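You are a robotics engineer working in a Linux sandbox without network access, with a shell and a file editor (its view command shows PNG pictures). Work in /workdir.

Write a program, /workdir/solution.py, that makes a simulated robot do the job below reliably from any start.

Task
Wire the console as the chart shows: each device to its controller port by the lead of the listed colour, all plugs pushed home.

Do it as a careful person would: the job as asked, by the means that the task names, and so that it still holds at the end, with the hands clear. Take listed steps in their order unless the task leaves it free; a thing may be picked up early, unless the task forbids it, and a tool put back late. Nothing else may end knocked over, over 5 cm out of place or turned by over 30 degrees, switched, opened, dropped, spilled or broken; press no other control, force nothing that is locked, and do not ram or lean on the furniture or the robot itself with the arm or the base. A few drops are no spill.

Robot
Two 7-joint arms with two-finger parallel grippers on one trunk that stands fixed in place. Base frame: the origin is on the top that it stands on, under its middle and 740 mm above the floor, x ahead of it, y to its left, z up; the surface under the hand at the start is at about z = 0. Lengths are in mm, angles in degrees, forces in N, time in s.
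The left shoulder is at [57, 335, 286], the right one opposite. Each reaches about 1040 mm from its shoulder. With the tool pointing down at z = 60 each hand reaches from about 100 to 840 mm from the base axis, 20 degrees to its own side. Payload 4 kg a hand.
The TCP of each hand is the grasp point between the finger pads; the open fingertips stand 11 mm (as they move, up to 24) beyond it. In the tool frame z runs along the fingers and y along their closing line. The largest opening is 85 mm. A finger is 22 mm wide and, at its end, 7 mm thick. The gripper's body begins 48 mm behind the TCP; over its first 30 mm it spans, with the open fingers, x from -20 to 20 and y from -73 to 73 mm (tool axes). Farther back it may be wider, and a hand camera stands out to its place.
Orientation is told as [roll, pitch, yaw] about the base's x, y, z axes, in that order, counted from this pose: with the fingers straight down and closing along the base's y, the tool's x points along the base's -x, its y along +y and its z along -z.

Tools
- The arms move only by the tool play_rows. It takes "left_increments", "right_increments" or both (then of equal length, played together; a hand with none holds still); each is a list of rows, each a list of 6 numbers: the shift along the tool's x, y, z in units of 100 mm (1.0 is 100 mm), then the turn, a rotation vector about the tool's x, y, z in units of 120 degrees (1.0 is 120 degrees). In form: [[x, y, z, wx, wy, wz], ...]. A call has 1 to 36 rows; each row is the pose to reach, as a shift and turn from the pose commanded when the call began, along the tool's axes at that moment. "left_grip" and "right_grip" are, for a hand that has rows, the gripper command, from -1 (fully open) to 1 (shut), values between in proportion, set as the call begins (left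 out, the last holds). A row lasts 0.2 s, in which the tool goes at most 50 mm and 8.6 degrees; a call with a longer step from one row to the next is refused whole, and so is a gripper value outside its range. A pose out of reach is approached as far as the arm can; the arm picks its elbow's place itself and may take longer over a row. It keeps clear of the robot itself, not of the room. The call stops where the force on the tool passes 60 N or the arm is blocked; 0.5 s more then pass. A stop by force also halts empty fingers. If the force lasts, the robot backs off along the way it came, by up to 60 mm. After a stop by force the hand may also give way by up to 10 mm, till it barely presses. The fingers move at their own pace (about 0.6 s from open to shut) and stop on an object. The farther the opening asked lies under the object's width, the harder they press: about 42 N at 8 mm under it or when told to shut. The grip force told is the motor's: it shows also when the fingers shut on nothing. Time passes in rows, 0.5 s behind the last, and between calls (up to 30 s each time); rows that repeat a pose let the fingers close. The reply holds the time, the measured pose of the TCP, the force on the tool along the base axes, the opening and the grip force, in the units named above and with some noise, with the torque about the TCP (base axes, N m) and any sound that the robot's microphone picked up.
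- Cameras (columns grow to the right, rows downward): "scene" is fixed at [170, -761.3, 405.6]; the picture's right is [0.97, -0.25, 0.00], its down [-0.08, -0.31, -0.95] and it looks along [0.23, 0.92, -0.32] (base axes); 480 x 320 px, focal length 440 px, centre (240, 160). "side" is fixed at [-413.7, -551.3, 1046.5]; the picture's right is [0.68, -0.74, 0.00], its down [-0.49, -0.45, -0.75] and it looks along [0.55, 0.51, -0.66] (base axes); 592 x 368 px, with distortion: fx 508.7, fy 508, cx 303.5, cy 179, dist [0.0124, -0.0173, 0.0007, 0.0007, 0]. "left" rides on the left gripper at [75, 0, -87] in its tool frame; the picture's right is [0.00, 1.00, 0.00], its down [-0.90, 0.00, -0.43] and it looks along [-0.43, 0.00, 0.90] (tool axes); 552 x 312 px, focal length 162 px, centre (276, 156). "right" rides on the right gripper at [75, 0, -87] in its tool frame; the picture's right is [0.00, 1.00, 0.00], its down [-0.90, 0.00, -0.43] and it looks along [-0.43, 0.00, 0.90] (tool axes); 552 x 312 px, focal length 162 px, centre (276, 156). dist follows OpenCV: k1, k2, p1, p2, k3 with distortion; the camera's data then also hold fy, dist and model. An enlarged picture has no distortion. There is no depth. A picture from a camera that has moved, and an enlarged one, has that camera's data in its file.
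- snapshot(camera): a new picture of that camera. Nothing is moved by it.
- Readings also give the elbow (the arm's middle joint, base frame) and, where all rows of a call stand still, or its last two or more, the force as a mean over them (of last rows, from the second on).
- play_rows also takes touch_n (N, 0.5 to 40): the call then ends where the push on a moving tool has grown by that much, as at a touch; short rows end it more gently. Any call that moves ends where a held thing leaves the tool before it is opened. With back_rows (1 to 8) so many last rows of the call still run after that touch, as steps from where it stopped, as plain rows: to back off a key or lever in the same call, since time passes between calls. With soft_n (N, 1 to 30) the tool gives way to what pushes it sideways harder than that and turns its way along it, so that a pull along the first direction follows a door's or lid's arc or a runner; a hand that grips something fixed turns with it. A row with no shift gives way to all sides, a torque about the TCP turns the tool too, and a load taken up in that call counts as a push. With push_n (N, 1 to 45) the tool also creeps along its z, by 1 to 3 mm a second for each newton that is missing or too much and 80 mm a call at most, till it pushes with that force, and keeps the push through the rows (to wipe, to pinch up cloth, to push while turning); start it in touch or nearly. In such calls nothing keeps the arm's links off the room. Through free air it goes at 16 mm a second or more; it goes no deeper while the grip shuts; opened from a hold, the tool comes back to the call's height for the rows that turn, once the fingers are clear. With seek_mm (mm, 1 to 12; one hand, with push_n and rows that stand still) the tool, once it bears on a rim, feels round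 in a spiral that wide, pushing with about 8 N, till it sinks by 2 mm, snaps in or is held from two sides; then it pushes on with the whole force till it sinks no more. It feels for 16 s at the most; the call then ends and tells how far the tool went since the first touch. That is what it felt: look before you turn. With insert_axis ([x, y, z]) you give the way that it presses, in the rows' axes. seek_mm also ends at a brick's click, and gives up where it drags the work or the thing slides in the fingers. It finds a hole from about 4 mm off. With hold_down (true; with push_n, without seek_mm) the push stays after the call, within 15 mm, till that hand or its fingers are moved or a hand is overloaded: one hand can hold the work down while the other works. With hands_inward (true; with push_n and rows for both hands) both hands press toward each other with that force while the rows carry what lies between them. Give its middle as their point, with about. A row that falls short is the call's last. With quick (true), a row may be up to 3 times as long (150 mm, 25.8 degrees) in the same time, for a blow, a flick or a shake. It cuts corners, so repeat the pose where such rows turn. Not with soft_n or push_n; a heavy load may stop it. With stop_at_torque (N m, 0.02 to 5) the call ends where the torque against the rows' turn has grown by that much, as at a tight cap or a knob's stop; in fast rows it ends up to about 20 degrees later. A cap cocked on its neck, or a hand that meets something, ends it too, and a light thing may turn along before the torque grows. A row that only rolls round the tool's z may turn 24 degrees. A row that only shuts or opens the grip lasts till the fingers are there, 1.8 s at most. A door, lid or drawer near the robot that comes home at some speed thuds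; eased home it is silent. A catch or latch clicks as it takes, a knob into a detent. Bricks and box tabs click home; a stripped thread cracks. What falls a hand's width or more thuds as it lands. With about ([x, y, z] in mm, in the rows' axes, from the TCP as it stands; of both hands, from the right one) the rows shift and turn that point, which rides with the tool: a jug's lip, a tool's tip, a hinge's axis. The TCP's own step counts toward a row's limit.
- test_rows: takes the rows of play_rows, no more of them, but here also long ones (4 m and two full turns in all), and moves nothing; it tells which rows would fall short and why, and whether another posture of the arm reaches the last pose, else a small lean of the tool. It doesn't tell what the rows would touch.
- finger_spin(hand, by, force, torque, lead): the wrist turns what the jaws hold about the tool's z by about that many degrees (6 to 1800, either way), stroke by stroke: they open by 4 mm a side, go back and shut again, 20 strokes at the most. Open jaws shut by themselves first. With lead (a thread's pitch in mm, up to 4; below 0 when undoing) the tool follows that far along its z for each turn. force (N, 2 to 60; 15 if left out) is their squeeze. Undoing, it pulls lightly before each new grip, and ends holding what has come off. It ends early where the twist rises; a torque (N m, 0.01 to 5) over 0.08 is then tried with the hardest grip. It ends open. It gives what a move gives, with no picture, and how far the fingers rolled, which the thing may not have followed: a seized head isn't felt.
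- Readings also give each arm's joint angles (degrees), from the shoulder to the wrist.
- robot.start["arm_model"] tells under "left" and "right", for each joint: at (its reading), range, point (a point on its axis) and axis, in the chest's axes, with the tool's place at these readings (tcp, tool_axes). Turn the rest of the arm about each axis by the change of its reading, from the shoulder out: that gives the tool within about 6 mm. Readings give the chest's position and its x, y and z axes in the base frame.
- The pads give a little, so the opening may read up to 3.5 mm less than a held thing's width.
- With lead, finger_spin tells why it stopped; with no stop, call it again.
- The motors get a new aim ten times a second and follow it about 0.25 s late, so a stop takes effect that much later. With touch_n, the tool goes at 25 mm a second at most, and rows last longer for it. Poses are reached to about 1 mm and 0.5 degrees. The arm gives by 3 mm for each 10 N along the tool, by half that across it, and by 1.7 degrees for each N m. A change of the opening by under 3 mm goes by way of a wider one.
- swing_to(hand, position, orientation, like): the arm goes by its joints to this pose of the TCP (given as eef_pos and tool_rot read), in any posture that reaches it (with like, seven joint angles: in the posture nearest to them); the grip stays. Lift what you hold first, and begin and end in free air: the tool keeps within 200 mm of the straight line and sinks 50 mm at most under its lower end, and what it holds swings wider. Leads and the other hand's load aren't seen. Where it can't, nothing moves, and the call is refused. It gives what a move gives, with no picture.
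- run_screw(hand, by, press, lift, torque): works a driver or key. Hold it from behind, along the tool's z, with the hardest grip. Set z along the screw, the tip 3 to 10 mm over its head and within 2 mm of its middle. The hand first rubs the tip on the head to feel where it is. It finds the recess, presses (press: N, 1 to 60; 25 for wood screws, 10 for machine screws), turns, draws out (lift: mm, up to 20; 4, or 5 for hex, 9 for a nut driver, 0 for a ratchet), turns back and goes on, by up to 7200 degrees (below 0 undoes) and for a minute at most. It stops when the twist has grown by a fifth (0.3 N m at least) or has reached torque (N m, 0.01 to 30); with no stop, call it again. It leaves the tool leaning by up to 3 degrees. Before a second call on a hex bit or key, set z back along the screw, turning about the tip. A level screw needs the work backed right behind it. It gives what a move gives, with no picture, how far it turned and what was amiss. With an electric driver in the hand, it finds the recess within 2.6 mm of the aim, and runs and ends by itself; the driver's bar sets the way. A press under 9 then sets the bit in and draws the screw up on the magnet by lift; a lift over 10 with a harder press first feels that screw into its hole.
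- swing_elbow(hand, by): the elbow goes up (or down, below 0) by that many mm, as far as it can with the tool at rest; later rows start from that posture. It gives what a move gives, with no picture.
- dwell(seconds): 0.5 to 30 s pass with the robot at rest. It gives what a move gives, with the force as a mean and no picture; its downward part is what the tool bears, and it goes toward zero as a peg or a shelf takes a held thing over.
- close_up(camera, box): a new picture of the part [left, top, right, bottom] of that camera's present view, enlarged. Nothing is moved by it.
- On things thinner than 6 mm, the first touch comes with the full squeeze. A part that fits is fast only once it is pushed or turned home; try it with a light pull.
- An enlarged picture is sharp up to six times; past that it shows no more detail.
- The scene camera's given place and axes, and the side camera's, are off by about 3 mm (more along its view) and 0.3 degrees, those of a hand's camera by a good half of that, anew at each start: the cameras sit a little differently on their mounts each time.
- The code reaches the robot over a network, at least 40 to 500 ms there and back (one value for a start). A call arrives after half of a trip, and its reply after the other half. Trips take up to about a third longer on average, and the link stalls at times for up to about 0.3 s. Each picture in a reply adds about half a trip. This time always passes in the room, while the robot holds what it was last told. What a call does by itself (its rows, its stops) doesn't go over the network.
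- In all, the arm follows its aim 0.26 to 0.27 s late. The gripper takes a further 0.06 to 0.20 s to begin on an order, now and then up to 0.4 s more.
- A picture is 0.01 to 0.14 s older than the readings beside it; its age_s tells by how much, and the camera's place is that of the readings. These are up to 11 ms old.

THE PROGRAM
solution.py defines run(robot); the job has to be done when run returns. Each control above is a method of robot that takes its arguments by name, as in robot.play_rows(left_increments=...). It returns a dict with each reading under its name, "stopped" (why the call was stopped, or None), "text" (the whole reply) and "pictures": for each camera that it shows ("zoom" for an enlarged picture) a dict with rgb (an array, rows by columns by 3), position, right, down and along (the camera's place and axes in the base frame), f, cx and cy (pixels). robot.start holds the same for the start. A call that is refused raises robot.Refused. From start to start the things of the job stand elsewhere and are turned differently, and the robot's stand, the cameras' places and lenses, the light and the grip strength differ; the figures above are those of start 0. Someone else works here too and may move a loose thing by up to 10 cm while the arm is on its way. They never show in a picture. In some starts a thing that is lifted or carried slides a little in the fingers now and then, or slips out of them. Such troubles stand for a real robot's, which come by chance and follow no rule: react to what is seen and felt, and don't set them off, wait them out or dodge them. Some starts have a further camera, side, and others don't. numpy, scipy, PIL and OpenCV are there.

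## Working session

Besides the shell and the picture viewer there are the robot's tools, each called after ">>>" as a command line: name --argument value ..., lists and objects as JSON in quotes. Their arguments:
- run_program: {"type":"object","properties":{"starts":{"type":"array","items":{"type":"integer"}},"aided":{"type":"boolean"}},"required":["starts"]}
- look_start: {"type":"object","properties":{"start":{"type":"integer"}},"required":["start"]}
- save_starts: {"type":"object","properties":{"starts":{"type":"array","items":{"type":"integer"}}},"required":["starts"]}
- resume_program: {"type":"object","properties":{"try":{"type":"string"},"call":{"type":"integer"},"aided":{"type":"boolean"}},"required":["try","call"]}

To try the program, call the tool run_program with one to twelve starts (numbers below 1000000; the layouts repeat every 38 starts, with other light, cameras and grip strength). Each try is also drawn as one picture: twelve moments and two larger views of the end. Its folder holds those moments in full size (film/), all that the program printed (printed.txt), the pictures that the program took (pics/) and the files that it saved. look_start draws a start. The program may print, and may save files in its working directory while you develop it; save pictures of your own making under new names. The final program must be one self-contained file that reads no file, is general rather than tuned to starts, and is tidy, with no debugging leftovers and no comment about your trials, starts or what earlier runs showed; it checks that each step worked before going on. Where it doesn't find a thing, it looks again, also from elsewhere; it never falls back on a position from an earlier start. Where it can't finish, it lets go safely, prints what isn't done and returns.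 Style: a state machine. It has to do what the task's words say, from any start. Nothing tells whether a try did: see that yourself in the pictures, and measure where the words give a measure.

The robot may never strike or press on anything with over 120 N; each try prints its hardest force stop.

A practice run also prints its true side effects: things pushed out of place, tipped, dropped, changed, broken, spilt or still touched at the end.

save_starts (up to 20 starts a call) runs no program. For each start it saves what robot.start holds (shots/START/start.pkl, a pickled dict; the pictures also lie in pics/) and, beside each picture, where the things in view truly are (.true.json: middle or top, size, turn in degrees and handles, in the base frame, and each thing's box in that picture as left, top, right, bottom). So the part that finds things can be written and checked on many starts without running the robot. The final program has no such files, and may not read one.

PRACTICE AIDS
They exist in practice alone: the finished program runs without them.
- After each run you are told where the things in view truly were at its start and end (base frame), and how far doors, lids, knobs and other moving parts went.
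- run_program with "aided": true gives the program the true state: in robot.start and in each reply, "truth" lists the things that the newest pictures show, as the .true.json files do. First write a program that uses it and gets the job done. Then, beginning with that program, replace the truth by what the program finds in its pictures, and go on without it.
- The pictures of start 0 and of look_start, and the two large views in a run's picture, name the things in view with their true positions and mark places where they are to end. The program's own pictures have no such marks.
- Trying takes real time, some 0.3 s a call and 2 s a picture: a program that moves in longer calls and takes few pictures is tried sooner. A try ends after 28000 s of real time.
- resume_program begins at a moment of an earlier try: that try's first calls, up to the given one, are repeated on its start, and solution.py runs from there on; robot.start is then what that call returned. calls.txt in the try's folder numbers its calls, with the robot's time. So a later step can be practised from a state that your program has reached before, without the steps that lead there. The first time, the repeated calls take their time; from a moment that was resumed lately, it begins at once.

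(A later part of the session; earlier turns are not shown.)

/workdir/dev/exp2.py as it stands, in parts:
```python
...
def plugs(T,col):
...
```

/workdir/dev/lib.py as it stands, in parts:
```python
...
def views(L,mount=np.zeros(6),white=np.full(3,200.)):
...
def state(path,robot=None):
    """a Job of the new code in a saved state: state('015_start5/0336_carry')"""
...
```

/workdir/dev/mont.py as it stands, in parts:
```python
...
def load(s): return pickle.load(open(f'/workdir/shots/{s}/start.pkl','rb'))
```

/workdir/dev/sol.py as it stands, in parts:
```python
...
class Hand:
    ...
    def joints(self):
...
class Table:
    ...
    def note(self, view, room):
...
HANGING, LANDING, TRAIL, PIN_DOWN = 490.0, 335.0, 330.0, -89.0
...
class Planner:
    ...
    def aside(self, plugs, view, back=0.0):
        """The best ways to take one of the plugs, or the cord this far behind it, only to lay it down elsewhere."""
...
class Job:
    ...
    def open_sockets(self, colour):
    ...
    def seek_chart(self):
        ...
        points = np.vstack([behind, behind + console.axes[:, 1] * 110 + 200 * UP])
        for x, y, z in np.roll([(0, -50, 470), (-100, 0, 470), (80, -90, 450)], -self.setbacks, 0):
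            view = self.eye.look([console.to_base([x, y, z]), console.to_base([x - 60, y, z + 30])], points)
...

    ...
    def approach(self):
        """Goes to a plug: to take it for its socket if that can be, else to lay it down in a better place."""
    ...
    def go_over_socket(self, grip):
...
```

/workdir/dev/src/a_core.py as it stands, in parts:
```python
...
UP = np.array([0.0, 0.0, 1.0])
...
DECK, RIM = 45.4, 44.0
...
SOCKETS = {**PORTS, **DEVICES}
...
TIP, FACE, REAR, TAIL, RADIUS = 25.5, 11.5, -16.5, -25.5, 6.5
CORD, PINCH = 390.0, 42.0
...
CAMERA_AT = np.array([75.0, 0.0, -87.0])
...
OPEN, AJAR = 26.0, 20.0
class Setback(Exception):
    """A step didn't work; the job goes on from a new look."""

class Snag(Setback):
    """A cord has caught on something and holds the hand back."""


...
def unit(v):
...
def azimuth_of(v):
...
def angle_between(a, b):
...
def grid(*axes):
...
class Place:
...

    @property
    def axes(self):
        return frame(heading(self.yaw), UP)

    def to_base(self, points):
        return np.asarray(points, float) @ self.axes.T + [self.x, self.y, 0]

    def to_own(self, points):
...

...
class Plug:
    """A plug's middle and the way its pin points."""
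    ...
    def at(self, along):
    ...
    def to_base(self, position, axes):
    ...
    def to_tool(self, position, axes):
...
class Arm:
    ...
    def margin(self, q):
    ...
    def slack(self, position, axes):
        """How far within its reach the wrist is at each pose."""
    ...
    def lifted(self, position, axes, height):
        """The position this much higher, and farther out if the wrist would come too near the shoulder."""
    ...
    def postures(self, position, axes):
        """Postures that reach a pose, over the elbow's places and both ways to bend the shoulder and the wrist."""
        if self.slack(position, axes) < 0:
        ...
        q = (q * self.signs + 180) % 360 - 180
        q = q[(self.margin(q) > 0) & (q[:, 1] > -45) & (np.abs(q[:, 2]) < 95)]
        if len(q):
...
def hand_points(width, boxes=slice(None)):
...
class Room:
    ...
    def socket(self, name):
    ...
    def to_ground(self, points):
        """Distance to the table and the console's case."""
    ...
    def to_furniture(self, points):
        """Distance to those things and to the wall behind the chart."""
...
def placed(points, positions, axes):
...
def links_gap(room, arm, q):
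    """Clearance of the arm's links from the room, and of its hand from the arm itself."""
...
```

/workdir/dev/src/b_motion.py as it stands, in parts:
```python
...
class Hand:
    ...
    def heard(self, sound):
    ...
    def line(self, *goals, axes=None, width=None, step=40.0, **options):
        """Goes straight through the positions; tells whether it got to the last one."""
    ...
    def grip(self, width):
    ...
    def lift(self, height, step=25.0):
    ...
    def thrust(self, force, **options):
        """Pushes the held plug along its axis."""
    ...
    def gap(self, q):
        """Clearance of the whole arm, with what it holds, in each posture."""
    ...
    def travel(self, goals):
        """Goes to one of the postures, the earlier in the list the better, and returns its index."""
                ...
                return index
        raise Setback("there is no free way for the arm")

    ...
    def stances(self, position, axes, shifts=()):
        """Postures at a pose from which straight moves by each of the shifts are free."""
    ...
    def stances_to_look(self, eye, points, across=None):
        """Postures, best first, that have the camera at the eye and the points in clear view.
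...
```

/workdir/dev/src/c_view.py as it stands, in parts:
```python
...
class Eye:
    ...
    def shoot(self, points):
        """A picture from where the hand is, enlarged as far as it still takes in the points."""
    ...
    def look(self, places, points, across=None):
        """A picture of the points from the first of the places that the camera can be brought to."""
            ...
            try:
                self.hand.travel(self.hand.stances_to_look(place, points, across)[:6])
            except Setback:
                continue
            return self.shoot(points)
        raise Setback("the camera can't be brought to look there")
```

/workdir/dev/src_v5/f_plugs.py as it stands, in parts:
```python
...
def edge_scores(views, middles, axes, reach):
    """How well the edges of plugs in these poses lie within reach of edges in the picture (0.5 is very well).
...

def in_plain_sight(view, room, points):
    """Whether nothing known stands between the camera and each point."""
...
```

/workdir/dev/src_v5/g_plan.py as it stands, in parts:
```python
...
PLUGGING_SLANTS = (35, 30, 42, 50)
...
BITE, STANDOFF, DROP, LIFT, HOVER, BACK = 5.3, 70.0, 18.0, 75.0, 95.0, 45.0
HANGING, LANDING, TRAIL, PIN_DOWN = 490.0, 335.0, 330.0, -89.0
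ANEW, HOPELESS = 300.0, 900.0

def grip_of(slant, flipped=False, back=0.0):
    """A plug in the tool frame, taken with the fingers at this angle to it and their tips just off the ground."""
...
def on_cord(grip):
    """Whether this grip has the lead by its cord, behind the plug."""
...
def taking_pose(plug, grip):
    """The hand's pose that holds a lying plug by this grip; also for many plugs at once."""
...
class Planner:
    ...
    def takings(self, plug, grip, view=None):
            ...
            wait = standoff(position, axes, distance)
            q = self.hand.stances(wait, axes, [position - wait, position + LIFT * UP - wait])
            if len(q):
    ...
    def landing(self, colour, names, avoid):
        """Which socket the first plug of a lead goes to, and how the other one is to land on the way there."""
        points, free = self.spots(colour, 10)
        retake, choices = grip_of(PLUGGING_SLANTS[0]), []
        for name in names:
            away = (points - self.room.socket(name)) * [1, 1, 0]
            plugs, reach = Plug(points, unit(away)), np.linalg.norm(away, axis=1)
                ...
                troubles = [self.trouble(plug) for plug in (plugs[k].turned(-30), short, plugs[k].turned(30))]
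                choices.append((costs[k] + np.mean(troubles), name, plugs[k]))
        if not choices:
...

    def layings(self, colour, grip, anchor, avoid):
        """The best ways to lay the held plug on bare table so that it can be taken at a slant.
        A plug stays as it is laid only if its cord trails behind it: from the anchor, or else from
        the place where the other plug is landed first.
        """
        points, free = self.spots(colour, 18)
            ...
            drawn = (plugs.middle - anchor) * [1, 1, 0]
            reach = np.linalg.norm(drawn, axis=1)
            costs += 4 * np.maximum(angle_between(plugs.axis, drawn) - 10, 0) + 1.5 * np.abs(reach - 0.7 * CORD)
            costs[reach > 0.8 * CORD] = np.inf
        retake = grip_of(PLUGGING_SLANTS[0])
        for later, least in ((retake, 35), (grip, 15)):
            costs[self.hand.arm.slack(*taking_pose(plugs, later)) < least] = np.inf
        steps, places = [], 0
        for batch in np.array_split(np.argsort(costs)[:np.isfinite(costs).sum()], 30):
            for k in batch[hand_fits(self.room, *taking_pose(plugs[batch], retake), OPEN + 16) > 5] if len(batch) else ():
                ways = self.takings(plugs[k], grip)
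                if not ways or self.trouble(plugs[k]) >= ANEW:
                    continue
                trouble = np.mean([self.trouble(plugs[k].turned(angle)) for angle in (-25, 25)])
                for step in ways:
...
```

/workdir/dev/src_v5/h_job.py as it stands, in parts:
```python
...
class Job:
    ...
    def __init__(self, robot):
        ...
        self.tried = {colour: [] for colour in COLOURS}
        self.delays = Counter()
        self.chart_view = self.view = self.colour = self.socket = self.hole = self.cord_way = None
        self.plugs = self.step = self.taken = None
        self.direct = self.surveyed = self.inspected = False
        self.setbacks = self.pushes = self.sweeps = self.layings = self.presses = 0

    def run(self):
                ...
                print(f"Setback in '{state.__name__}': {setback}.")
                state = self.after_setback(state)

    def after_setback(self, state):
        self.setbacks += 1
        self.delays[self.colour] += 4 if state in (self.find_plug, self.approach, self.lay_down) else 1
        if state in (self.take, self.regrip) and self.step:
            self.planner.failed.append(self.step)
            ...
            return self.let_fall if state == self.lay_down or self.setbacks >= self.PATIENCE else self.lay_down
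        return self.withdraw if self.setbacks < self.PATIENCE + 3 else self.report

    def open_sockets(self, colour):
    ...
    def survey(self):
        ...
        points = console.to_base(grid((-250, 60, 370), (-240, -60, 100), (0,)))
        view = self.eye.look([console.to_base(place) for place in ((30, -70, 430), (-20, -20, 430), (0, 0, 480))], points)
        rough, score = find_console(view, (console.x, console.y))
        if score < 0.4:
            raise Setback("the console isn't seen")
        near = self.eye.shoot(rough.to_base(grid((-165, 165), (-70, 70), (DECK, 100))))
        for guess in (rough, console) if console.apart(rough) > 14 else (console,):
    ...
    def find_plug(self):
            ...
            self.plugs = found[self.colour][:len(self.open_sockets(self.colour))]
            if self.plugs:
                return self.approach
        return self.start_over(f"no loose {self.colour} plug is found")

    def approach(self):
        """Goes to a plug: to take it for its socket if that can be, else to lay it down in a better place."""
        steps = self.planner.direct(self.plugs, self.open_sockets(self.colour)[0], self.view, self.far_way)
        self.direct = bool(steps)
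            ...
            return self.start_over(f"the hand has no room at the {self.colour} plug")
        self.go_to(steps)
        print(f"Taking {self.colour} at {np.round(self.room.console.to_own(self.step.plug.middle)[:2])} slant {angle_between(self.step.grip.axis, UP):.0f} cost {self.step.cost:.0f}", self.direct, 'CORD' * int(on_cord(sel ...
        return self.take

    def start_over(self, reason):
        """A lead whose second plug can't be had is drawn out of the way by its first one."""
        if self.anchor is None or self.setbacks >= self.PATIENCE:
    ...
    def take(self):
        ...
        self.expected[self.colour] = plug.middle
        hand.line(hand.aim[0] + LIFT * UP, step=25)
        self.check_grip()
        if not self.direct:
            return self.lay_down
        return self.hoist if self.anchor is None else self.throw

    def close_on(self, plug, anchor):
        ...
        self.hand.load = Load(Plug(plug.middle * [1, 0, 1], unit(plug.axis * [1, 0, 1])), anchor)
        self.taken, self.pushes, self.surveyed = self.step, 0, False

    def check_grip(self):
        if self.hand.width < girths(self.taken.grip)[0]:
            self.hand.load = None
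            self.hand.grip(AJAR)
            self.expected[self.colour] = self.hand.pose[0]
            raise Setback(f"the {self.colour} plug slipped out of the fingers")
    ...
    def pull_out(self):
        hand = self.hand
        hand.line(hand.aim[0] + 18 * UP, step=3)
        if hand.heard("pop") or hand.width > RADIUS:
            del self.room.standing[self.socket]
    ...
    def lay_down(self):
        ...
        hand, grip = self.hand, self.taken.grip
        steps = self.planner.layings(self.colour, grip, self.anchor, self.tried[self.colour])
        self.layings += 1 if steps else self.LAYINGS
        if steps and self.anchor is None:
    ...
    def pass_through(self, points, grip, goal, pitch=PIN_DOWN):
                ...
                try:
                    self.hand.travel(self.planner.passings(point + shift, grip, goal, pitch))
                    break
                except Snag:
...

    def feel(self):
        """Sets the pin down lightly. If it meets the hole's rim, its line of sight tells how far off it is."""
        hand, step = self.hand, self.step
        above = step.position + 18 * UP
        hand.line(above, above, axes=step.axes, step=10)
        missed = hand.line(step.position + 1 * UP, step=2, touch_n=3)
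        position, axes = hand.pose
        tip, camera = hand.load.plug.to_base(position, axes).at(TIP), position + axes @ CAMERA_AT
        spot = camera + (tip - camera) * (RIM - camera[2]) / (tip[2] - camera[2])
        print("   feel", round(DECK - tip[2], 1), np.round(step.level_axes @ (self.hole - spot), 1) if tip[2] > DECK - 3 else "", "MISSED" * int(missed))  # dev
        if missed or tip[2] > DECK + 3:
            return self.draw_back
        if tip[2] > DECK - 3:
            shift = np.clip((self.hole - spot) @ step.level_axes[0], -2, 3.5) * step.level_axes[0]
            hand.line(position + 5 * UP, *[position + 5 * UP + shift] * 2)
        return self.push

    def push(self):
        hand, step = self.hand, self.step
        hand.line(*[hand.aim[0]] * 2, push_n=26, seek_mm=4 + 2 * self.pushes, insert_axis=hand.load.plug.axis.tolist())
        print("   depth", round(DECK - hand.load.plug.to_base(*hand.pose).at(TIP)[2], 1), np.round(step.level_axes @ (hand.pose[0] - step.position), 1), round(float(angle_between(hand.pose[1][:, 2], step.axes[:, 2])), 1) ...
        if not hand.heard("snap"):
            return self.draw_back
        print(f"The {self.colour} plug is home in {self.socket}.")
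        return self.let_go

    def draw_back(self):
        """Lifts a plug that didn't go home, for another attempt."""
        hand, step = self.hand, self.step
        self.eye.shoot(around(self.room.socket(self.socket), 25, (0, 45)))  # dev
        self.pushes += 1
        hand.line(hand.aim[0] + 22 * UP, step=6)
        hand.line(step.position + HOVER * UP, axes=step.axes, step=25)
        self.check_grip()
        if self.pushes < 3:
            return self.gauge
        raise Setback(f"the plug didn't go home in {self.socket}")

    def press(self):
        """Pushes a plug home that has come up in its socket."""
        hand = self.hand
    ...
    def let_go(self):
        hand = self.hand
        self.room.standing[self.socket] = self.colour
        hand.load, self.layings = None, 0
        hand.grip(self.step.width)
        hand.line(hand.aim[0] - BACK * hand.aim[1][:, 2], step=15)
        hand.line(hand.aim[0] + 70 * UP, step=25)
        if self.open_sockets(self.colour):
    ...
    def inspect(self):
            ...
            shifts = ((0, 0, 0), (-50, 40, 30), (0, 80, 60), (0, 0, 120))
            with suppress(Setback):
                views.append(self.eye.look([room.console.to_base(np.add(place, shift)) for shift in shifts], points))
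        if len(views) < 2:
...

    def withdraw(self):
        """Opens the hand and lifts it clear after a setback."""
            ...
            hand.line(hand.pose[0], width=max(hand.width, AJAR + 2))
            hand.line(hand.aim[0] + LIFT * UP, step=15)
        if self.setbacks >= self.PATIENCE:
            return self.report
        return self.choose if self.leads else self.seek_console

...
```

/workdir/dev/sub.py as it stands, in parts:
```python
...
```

```bash
cd /workdir/dev; cat > e1.py <<'EOF'
from sub import sub
sub('a_core.py', ('''class Snag(Setback):''', '''class NoWay(Setback):
    """The arm finds no free way to a place."""


class Snag(Setback):'''))
sub('b_motion.py', ('raise Setback("there is no free way for the arm")', 'raise NoWay("there is no free way for the arm")'))
sub('c_view.py', (('            try:\n                self.hand.travel(self.hand.stances_to_look', None),
'''            with suppress(NoWay):
                self.hand.travel(self.hand.stances_to_look(place, points, across)[:6])
                return self.shoot(points)
        raise NoWay("the camera can't be brought to look there")
'''))
sub('f_plugs.py', ('''def in_plain_sight(''', '''def held_height(view, plug):
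    """How far above this pose the plug in the fingers is seen to stand; 0 unless the picture shows it clearly."""
    heights, sight = np.arange(-2, 9, 0.25), unit((plug.middle - view.position) * [1, 1, 0])
    shifts = grid((-0.7, 0, 0.7), (-0.6, 0, 0.6), heights) @ np.array([sight, np.cross(UP, sight), UP])
    scores = edge_scores([view], plug.middle + shifts, np.tile(plug.axis, (len(shifts), 1)), 0.35).reshape(9, -1).max(0)
    print("   seat", heights[scores.argmax()], round(scores.max(), 2), round(scores[heights < 1.1].max(), 2))  # dev
    return heights[scores.argmax()] if scores.max() > max(0.27, scores[heights < 1.1].max() + 0.05) else 0.0


def in_plain_sight('''))
sub('g_plan.py',
 ('q = self.hand.stances(wait, axes, [position - wait, position + LIFT * UP - wait])',
  'q = self.hand.stances(wait, axes, [position - wait, self.hand.arm.lifted(position, axes, LIFT) - wait])'),
 ('''        """Which socket the first plug of a lead goes to, and how the other one is to land on the way there."""
''', '''        """Which socket the first plug of a lead goes to, and how the other one is to land on the way there.

        The farther socket had best come first, as the cord's loop will fall beyond it.
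        """
'''),
 ('choices.append((costs[k] + np.mean(troubles), name, plugs[k]))', 'choices.append((costs[k] + np.mean(troubles) - SOCKETS[name][0], name, plugs[k]))'),
 ('def layings(self, colour, grip, anchor, avoid):', 'def layings(self, colour, grip, anchor, avoid, drift):'),
 ('''        the place where the other plug is landed first.
''', '''        the place where the other plug is landed first. Even so it turns by the drift when let go.
'''),
 ('''            reach = np.linalg.norm(drawn, axis=1)
            costs += 4 * np.maximum(angle_between(plugs.axis, drawn) - 10, 0) + 1.5 * np.abs(reach - 0.7 * CORD)
            costs[reach > 0.8 * CORD] = np.inf
        retake = grip_of(PLUGGING_SLANTS[0])
        for later, least in ((retake, 35), (grip, 15)):
            costs[self.hand.arm.slack(*taking_pose(plugs, later)) < least] = np.inf
''', '''            reach, askew = np.linalg.norm(drawn, axis=1), angle_between(plugs.axis, drawn)
            costs += 4 * np.maximum(askew - 10, 0) + 1.5 * np.abs(reach - 0.7 * CORD)
            costs[(reach > 0.8 * CORD) | (askew > 45)] = np.inf
        retake, resting = grip_of(PLUGGING_SLANTS[0]), plugs.turned(drift)
        for pose, least in ((taking_pose(resting, retake), 35), (taking_pose(plugs, grip), 15)):
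            costs[self.hand.arm.slack(*pose) < least] = np.inf
'''),
 ('*taking_pose(plugs[batch], retake), OPEN + 16)', '*taking_pose(resting[batch], retake), OPEN + 16)'),
 ('self.trouble(plugs[k]) >= ANEW', 'self.trouble(resting[k]) >= ANEW'),
 ('self.trouble(plugs[k].turned(angle)) for angle in (-25, 25)', 'self.trouble(resting[k].turned(angle)) for angle in (-25, 25)'),
)
sub('h_job.py',
 ('''        self.plugs = self.step = self.taken = None
        self.direct = self.surveyed = self.inspected = False
        self.setbacks = self.pushes = self.sweeps = self.layings = self.presses = 0
''', '''        self.plugs = self.step = self.taken = self.laid = None
        self.direct = self.surveyed = self.choked = self.inspected = False
        self.setbacks = self.pushes = self.sweeps = self.layings = self.presses = self.drift = 0
'''),
 ('''        self.delays = Counter()
''', '''        self.delays, self.misses, self.redone = Counter(), Counter(), set()
'''),
 ('state = self.after_setback(state)', 'state = self.after_setback(state, setback)'),
 ('def after_setback(self, state):', 'def after_setback(self, state, setback):'),
 ('''        return self.withdraw if self.setbacks < self.PATIENCE + 3 else self.report
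''', '''        if self.setbacks >= self.PATIENCE + 3:
            return self.report
        return self.shed if isinstance(setback, Snag) else self.withdraw
'''),
 ('''    @property
    def far_way(self):''', '''    @property
    def depth(self):
        """How far the tip of the held plug's pin is under the deck."""
        return DECK - self.hand.load.plug.to_base(*self.hand.pose).at(TIP)[2]

    @property
    def far_way(self):'''),
 ('''        view = self.eye.look([console.to_base(place) for place in ((30, -70, 430), (-20, -20, 430), (0, 0, 480))], points)
''', '''        places = np.roll([(30, -70, 430), (-20, -20, 430), (0, 0, 480)], -self.delays[self.survey], 0)
        view = self.eye.look(console.to_base(places), points)
'''),
 ('''        if score < 0.4:
            raise Setback("the console isn't seen")''', '''        if score < 0.4:
            self.delays[self.survey] += 1
            raise Setback("the console isn't seen")'''),
 ('''            except Setback:
                continue
            self.table.note(self.view, self.room)''', '''            except NoWay:
                continue
            self.table.note(self.view, self.room)'''),
 ('''            if self.plugs:
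                return self.approach
''', '''            for plug in self.plugs:
                if self.laid and np.linalg.norm(plug.middle - self.laid.middle) < 50:
                    self.drift = azimuth_of(plug.axis) - azimuth_of(self.laid.axis)
                    print("   drift", round((self.drift + 180) % 360 - 180))  # dev
            if self.plugs:
                return self.approach
'''),
 ('''        steps = self.planner.direct(self.plugs,''', '''        if self.anchor is not None and self.misses[self.colour] >= 2:
            return self.start_over(f"the second {self.colour} plug doesn't go in")
        steps = self.planner.direct(self.plugs,'''),
 ('''        self.go_to(steps)
        print(f"Taking''', '''        try:
            self.go_to(steps)
        except NoWay:
            self.planner.failed += steps
            raise
        print(f"Taking'''),
 ('''        self.setbacks += 1
        self.socket = next(''', '''        self.setbacks += 1
        self.misses[self.colour] = 0
        self.socket = next('''),
 ('''        hand.line(hand.aim[0] + LIFT * UP, step=25)
        self.check_grip()
        if not self.direct:''', '''        hand.lift(LIFT)
        self.check_grip()
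        if not self.direct:'''),
 ('self.taken, self.pushes, self.surveyed = self.step, 0, False', 'self.taken, self.laid, self.pushes, self.surveyed = self.step, None, 0, False'),
 ('''        self.check_grip()
        return self.hoist

''', '''        self.check_grip()
        return self.hoist if self.anchor is None else self.throw

'''),
 ('self.anchor, self.tried[self.colour])\n        self.layings +=', 'self.anchor, self.tried[self.colour], self.drift)\n        self.layings +='),
 ('''        hand.line(hand.aim[0] + LIFT * UP, step=25)
        self.expected[self.colour] = self.step.plug.middle
''', '''        hand.lift(LIFT)
        self.laid = None if on_cord(grip) else self.step.plug
        self.expected[self.colour] = self.step.plug.middle
'''),
 (('''                try:
                    self.hand.travel(self.planner.passings''', '''            self.check_grip()

    def land_other_plug'''), '''                with suppress(NoWay):
                    self.hand.travel(self.planner.passings(point + shift, grip, goal, pitch))
                    break
                print("   skipped", np.round(point + shift))  # dev
'''),
 (('''    def feel(self):''', '''    def draw_back(self):'''), '''    def feel(self):
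        """Sets the pin down lightly. If it meets the deck, its line of sight tells how far off the hole it is."""
        hand, step = self.hand, self.step
        forward = step.level_axes[0]
        for _ in range(2):
            hand.line(*[step.position + 18 * UP] * 2, axes=step.axes, step=10)
            if hand.line(step.position + 1 * UP, step=2, touch_n=3) or self.depth < -3:
                print("   feel", round(self.depth, 1), "MISSED")  # dev
                return self.draw_back
            position, axes = hand.pose
            tip, camera = hand.load.plug.to_base(position, axes).at(TIP), position + axes @ CAMERA_AT
            spot = camera + (tip - camera) * (RIM - camera[2]) / (tip[2] - camera[2])
            shift = np.clip((self.hole - spot) @ forward, -2, 3.5)
            print("   feel", round(self.depth, 1), np.round(step.level_axes @ (self.hole - spot), 1) if self.depth < 3 else "")  # dev
            if self.depth > 1.5 or abs(shift) < 1.2:
                break
            step.position += shift * forward
        return self.seek

    def seek(self):
        """Lets the pin slip into the hole, and feels round for it if it doesn't; all with a light push."""
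        for force, options in ((6, {}), (4, {"seek_mm": 5 + 2 * self.pushes})):
            if self.depth < IN_HOLE:
                self.hand.thrust(force, **options)
                print("   thrust", force, round(self.depth, 1), np.round(self.step.level_axes @ (self.hand.pose[0] - self.step.position), 1))  # dev
        self.choked = False
        return self.push if self.depth >= IN_HOLE else self.draw_back

    def push(self):
        """Pushes the plug home: it has to be heard to snap in, and be seen all the way down."""
        hand = self.hand
        hand.thrust(PUSH)
        snapped = hand.heard("snap")
        print("   depth", round(self.depth, 1), np.round(self.step.level_axes @ (hand.pose[0] - self.step.position), 1), round(float(angle_between(hand.pose[1][:, 2], self.step.axes[:, 2])), 1), snapped)  # dev
        height = held_height(self.eye.shoot(around(self.hole, 14, (0, 42))), Plug(self.hole + FACE * UP, -UP))
        if not snapped:
            return self.choke_up if height > 2 and not self.choked else self.draw_back
        self.room.standing[self.socket] = self.colour
        if height > 2 and self.socket not in self.redone:
            print(f"Something lies under the {self.colour} plug in {self.socket}.")
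            self.redone.add(self.socket)
            self.pushes = 1
            return self.pull_out
        print(f"The {self.colour} plug is home in {self.socket}.")
        return self.let_go

    def choke_up(self):
        """Takes a half-inserted plug higher up, as the fingertips may stand on the deck or on a cord."""
        hand = self.hand
        self.choked = True
        hand.grip(self.step.width)
        tips = (hand.pose[0] + hand_points(2 * RADIUS, slice(2)) @ hand.pose[1].T)[:, 2].min()
        hand.line(hand.aim[0] + max(DECK + 13 - tips, 0) * UP, step=3)
        hand.grip(0)
        self.check_grip()
        hand.load.plug = Plug(self.hole + (FACE + 5) * UP, -UP).to_tool(*hand.pose)
        return self.push

'''),
 ('''        self.eye.shoot(around(self.room.socket(self.socket), 25, (0, 45)))  # dev
''', '''        self.depth < IN_HOLE and self.eye.shoot(around(self.room.socket(self.socket), 25, (0, 45)))  # dev
'''),
 ('''        raise Setback(f"the plug didn't go home in {self.socket}")''', '''        self.misses[self.colour] += 1
        raise Setback(f"the plug didn't go home in {self.socket}")'''),
 ('''        hand = self.hand
        hand.line(*[hand.aim[0]] * 2, push_n=26, seek_mm=1, insert_axis=hand.load.plug.axis.tolist())
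''', '''        self.hand.thrust(PUSH)
'''),
 ('''        self.room.standing[self.socket] = self.colour
        hand.load, self.layings = None, 0
''', '''        hand.load = None
        self.layings = self.drift = self.misses[self.colour] = 0
'''),
 ('hand.line(hand.aim[0] + 70 * UP, step=25)', 'hand.lift(LIFT)'),
 ('''            with suppress(Setback):
                views.append''', '''            with suppress(NoWay):
                views.append'''),
 ('''    def withdraw(self):''', '''    def shed(self):
        """Works a cord off the empty hand: lifts it gently, turned this way and that, until nothing holds it back."""
        hand = self.hand
        position, axes = hand.pose
        for roll in (0, 90, -90):
            turned = axes @ Rotation.from_euler("z", roll, degrees=True).as_matrix()
            hand.line(position, axes=turned, width=OPEN, touch_n=4)
            if hand.line(hand.arm.lifted(position, turned, max(420 - position[2], 60)), step=5, touch_n=4):
                break
        return self.withdraw

    def withdraw(self):'''),
 ('''            hand.line(hand.aim[0] + LIFT * UP, step=15)
''', '''            hand.lift(LIFT, step=15)
'''),
 ('return self.choose if self.leads else self.seek_console', 'return self.survey if self.leads else self.seek_console'),
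)
sub('g_plan.py', ('ANEW, HOPELESS = 300.0, 900.0', 'IN_HOLE, PUSH = 4.5, 28.0\nANEW, HOPELESS = 300.0, 900.0'))
EOF
python3 e1.py && ./build.sh wrap.py && grep -n "self.delays" src/h_job.py
```

```text
21:        self.delays, self.misses, self.redone = Counter(), Counter(), set()
39:        self.delays[self.colour] += 4 if state in (self.find_plug, self.approach, self.lay_down) else 1
129:        places = np.roll([(30, -70, 430), (-20, -20, 430), (0, 0, 480)], -self.delays[self.survey], 0)
133:            self.delays[self.survey] += 1
156:        self.colour = min(colours, key=lambda c: (self.delays[c] // 4, -sum(SOCKETS[name][0] for name in self.leads[c])))
200:        if not steps and self.anchor is None and self.delays[self.colour] >= 4:
551:        self.delays.clear()
```

```bash
cd /workdir/dev; cat > e1.py <<'EOF'
from sub import sub
sub('h_job.py', ('-self.delays[self.survey], 0)', '-self.setbacks, 0)'), ('            self.delays[self.survey] += 1\n', ''))
EOF
python3 e1.py && ./build.sh wrap.py
cat > t_det.py <<'EOF'
from lib import *
import sol
class Fake:
    class Refused(Exception): pass
    def __init__(s,start): s.start=start; s.rng=np.random.default_rng(1); s.n=0; s.ref=0; s.path=[]
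    def swing_to(s,hand,position,orientation,like):
        q=np.array(like); 
        if s.rng.random()<(0.28 if q[5]*s.j.hand.joints[5]<0 else 0.036): s.ref+=1; raise s.Refused('x')
        s.n+=1; r=dict(s.j.hand.reply); r.update({'left_eef_pos':position,'left_tool_rot':orientation,'left_joint angles':like,'left_force':[0,0,0],'stopped':None}); s.path.append((np.round(position),np.round(q))); return r
def mk(p):
    S=pickle.load(open(glob.glob('/tmp/st/'+p+'*')[0],'rb'))
    f=Fake({**S['start'],'pictures':{'left':None}}); j=state(p,f); f.j=j; return j,f
if __name__=='__main__':
  for p in sys.argv[1:]:
    j,f=mk(p); t=time.process_time(); print('==',p,j.colour,np.round(j.hand.pose[0]),np.round(j.hand.joints))
    try:
        if 'carry' in p: j.go_over_socket(j.hand.load.plug)
        elif 'approach' in p: print(j.approach().__name__)
        elif 'lay_down' in p:
            steps=j.planner.layings(j.colour,j.taken.grip,j.anchor,j.tried[j.colour],0); print(len(steps))
            if steps and j.anchor is None:
                steps = [step for step in steps if np.allclose(step.position, steps[0].position)]
                j.land_other_plug(steps[0].plug.at(-TRAIL), j.taken.grip, steps[0].posture, pitch=0)
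            j.go_to(steps); print('laid',np.round(j.step.plug.middle),round(azimuth_of(j.step.plug.axis)),round(j.step.cost))
    except Setback as e: print('SETBACK',e)
    print('swings',f.n,'refused',f.ref,'cpu',round(time.process_time()-t,1))
    for a,b in f.path: print('    ',a,b)
EOF
timeout 550 python3 t_det.py 015_start5/0336_carry 015_start5/0367_carry 015_start6/0209_carry 015_start8/0115_approach 015_start8/0301_approach 015_start8/0174_approach
```

```text
== 015_start5/0336_carry blue [263. 462. 366.] [-57. -26.  11. 123. 152. -70.  74.]
   detour 0.6
   detour 1.0
   side 135 cost 131
swings 3 refused 0 cpu 4.6
     [231. 332. 252.] [-17. -20.  18. 137. 161. -64.  93.]
     [304. 416. 285.] [-21. -26.  12. 137. 166. -42.  92.]
     [301. 200. 171.] [ -1.  23.   0. 119. 151. -65. 150.]
== 015_start5/0367_carry blue [298. 374. 366.] [-29. -18.  18. 119. 151. -78.  92.]
   detour 0.6
   side 105 cost 201
swings 4 refused 0 cpu 3.0
     [278. 293. 274.] [-23. -24.   2. 137. 151. -58.  82.]
     [320. 358. 311.] [-19. -29.  11. 137. 154. -46.  98.]
     [369. 166. 236.] [  6.  17.   2. 109. 150. -69. 137.]
     [398.  67. 170.] [ 30.  42.  14.  82. 150. -88. 153.]
== 015_start6/0209_carry red [ 470. -216.   98.] [  81.   74.   22.   42.   34.   79. -110.]
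   detour 0.6
   detour 1.0
   side 135 cost 77
swings 3 refused 0 cpu 18.6
     [ 475. -125.   77.] [ 73.  74.  21.  40.  24.  90. -60.]
     [431. -69. 226.] [ 47.  33.  15.  79. -26.  69. -52.]
     [328. 104. 172.] [ 28.  26.  22. 115. -43.  67. -34.]
== 015_start8/0115_approach red [  40. -173.  233.] [ 66.  34. -36.  80.  12.  70.  79.]
   found [(348.0, -24.0, 6.0, -36)]
   detour 0.6
   detour 1.0
   detour 1.6
SETBACK there is no free way for the arm
swings 0 refused 0 cpu 31.6
== 015_start8/0301_approach red [  40. -173.  233.] [ 67.  34. -35.  80.  11.  70.  80.]
   found [(349.0, -24.0, 6.0, -36)]
   detour 0.6
   detour 1.0
   detour 1.6
SETBACK there is no free way for the arm
swings 0 refused 0 cpu 38.6
== 015_start8/0174_approach red [  40. -173.  233.] [ 66.  35. -36.  80.  12.  70.  80.]
   found [(348.0, -24.0, 6.0, -37)]
   detour 0.6
   detour 1.0
   detour 1.6
SETBACK there is no free way for the arm
swings 0 refused 0 cpu 33.6
```

```bash
cd /workdir/dev; cat > t_x.py <<'EOF'
from t_det import *
j,f=mk('015_start8/0115_approach')
steps=j.planner.direct(j.plugs, j.open_sockets(j.colour)[0], j.view, j.far_way)
print('direct',len(steps))
if not steps: steps=j.planner.aside(j.plugs,j.view)
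h=j.hand
print('now',h.gap(h.joints[None]))
for s in steps:
    tcp,tool=h.arm.forward(s.posture)[:2]
    pts=placed(hand_points(OPEN),tcp,tool)
    print(np.round(s.posture),np.round(tcp[0]),round(s.cost),'gap',h.gap(s.posture[None]),'ground',j.room.to_ground(pts).min().round(),'furn',j.room.to_furniture(pts).min().round(),'links',links_gap(j.room,h.arm,s.posture[None]), np.round(tool[0][:,2],2))
print(j.room.posts)
q=np.linspace(h.joints,steps[0].posture,12); print(h.gap(q)); print(h.arm.forward(q)[0])
EOF
python3 t_x.py
```

```text
direct 0
now [39.66]
[138.  77.  74.  58. -30.  88.  82.] [  -9. -222.   94.] 173 gap [27.34] ground 69.0 furn 27.0 links [72.13] [ 0.63  0.13 -0.77]
[136.  73.  64.  58. -22.  85.  77.] [  -9. -222.   94.] 179 gap [27.34] ground 69.0 furn 27.0 links [59.44] [ 0.63  0.13 -0.77]
[139.  81.  83.  58. -39.  91.  87.] [  -9. -222.   94.] 183 gap [27.34] ground 69.0 furn 27.0 links [78.33] [ 0.63  0.13 -0.77]
[134.  70.  54.  58. -13.  83.  72.] [  -9. -222.   94.] 191 gap [27.34] ground 69.0 furn 27.0 links [44.33] [ 0.63  0.13 -0.77]
[ 138.   78.   73.   51.  -31.   93. -102.] [ -42. -228.   91.] 193 gap [51.74] ground 66.0 furn 52.0 links [70.37] [ 0.63  0.13 -0.77]
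[140.  85.  92.  58. -47.  95.  91.] [  -9. -222.   94.] 193 gap [27.34] ground 69.0 furn 27.0 links [78.33] [ 0.63  0.13 -0.77]
[ 136.   75.   63.   51.  -22.   90. -106.] [ -42. -228.   91.] 201 gap [51.74] ground 66.0 furn 52.0 links [58.67] [ 0.63  0.13 -0.77]
[139.  82.  82.  51. -39.  96. -98.] [ -42. -228.   91.] 205 gap [51.74] ground 66.0 furn 52.0 links [79.11] [ 0.63  0.13 -0.77]
[131.  67.  44.  58.  -4.  83.  67.] [  -9. -222.   94.] 210 gap [24.64] ground 69.0 furn 27.0 links [24.64] [ 0.63  0.13 -0.77]
[ 134.   72.   53.   51.  -14.   89. -111.] [ -42. -228.   91.] 214 gap [44.62] ground 66.0 furn 52.0 links [44.62] [ 0.63  0.13 -0.77]
[138.  78.  73.  51. 149. -93.  78.] [ -42. -228.   91.] 216 gap [51.74] ground 66.0 furn 52.0 links [70.4] [ 0.63  0.13 -0.77]
[138.  77.  74.  58. 150. -88. -98.] [  -9. -222.   94.] 228 gap [27.34] ground 69.0 furn 27.0 links [72.17] [ 0.63  0.13 -0.77]
[(array([0., 0., 0.]), array([ 0.,  0., 60.]), 58), (array([-100.,    0.,  100.]), array([ 55.,   0., 100.]), 35), (array([-10.,   0., 100.]), array([-125.,    0.,  620.]), 30), (array([-125.,    0.,  620.]), array([-125.,    0., 1200.]), 35), (array([  60.1, -330.1,    0. ]), array([  60.16, -335.49,  285.8 ]), 55), (array([  60.16, -335.49,  285.8 ]), array([-150.8, -338.4,  649.9]), 55), (array([-150.8, -338.4,  649.9]), array([ 144.53, -329.91,  757.41]), 55), (array([ 144.53, -329.91,  757.41]), array([ 225. , -328.9,  458.6]), 100), (array([ 60.1, 329.9,   0. ]), array([ 60.1, 329.9, 285.8]), 50)]
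[ 39.66  28.34  24.41  11.57 -14.04 -37.21 -47.9  -52.69 -49.94  -3.99   5.57  27.34]
[[  40.31 -173.15  233.42]
 [  42.84 -171.25  193.38]
 [  45.32 -167.89  156.26]
 [  48.3  -164.13  123.35]
 [  51.85 -161.2    95.77]
 [  55.49 -160.35   74.42]
 [  58.14 -162.66   60.01]
 [  58.19 -168.78   52.92]
 [  53.6  -178.8    53.24]
 [  42.17 -192.07   60.69]
 [  21.77 -207.08   74.63]
 [  -9.32 -221.51   94.02]]
```

```bash
cd /workdir/dev; cat > e1.py <<'EOF'
from sub import sub
sub('a_core.py', ('q = q[(self.margin(q) > 0) & (q[:, 1] > -45) & (np.abs(q[:, 2]) < 95)]', 'q = q[(self.margin(q) > 0) & (q[:, 0] < 105) & (q[:, 1] > -45) & (np.abs(q[:, 2]) < 95)]'),
 ('''"""Postures that reach a pose, over the elbow's places and both ways to bend the shoulder and the wrist."""''',
  '''"""Postures that reach a pose in front of the mast, over the elbow's places and the ways to bend shoulder and wrist."""'''))
EOF
python3 e1.py && ./build.sh wrap.py; timeout 550 python3 t_det.py 015_start8/0115_approach 015_start8/0301_approach 015_start5/0469_lay_down 015_start5/0482_lay_down 015_start5/0495_lay_down 015_start5/0590_lay_down 015_start6/0170_lay_down 015_start6/0412_lay_down
```

```text
== 015_start8/0115_approach red [  40. -173.  233.] [ 66.  34. -36.  80.  12.  70.  79.]
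   found [(348.0, -24.0, 6.0, -36)]
   detour 0.6
Taking red at [348. -24.] slant 130 cost 266 False 
take
swings 2 refused 0 cpu 3.1
     [ -18. -195.  252.] [ 83.  43. -50.  70.  46.  90.  73.]
     [  -9. -222.   94.] [ 98.  69. -43.  55.  64. 103.  31.]
== 015_start8/0301_approach red [  40. -173.  233.] [ 67.  34. -35.  80.  11.  70.  80.]
   found [(349.0, -24.0, 6.0, -36)]
   detour 0.6
Taking red at [349. -24.] slant 130 cost 261 False 
take
swings 2 refused 0 cpu 3.6
     [ -18. -195.  251.] [ 84.  43. -50.  70.  46.  90.  73.]
     [ -10. -222.   94.] [ 98.  69. -43.  55.  64. 103.  31.]
== 015_start5/0469_lay_down blue [310. 388. 102.] [-45.  27. -23. 125.  -4.  45. 141.]
12
laid [283. 494.   6.] 120 302
swings 1 refused 0 cpu 7.2
     [266. 525. 107.] [-79.  26. -22. 126. -12.  40. 128.]
== 015_start5/0482_lay_down blue [285. 491. 103.] [-77.  33. -38. 121.   7.  47. 129.]
12
laid [365. 481.   6.] 100 313
swings 1 refused 0 cpu 10.3
     [359. 516. 107.] [-70.  36. -35. 111.   3.  48. 117.]
== 015_start5/0495_lay_down blue [363. 476. 101.] [-43.  25. -23. 123.  17.  35. 115.]
12
laid [491. 412.   6.] 60 562
swings 1 refused 0 cpu 8.4
     [504. 435.  89.] [-34.  40. -32. 101.  27.  47. 109.]
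== 015_start5/0590_lay_down blue [385.  61. 161.] [ 63.  37. -16. 116.  67.  70.  27.]
12
laid [210. 482.   6.] 140 189
swings 3 refused 0 cpu 9.9
     [347. 185. 222.] [ 65.  27.  -3. 116.  44.  78. -29.]
     [310. 307. 192.] [ 55.  34.  18. 114.  25.  78. -85.]
     [273. 430.  73.] [  34.   56.   37.  114.    4.   62. -141.]
== 015_start6/0170_lay_down red [326. 109. 142.] [ -6.  30. -14. 125. -48.  48. -36.]
12
laid [ 412. -257.    6.] -80 98
swings 3 refused 0 cpu 8.0
     [351.   9. 215.] [  9.  21. -11. 123. -63.  47.  19.]
     [376. -90. 198.] [ 27.  26.  -6. 118. -81.  35.  73.]
     [ 400. -189.   91.] [  47.   42.    0.  107. -100.   21.  128.]
== 015_start6/0412_lay_down blue [306. 261. 162.] [ -8.  35.  13. 114. -31.  80. -12.]
12
laid [232. 383.   6.] 160 275
swings 2 refused 0 cpu 9.1
     [305. 308. 122.] [ 10.  41.  26. 108. -20.  79. -79.]
     [304. 357.  82.] [  31.   54.   38.  104.  -10.   76. -146.]
```

```bash
pkill xargs; pkill -f snap.py; cd /workdir/dev; cp -r src src_v6a; cat b2.sh
```

```text
#!/bin/bash
W=${W:-420} /workdir/dev/brief.sh "$@" | sed -E 's/np.float64//g; s/gauge [^|]*\| //g; s/side [^|]*\| //g; s/\| \|/|/g; s/\| \|/|/g; s/console 0\.[0-9]+ [0-9] 0\.[0-9] \| //; s/slant //; s/False/F/g; s/ True//g'
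```

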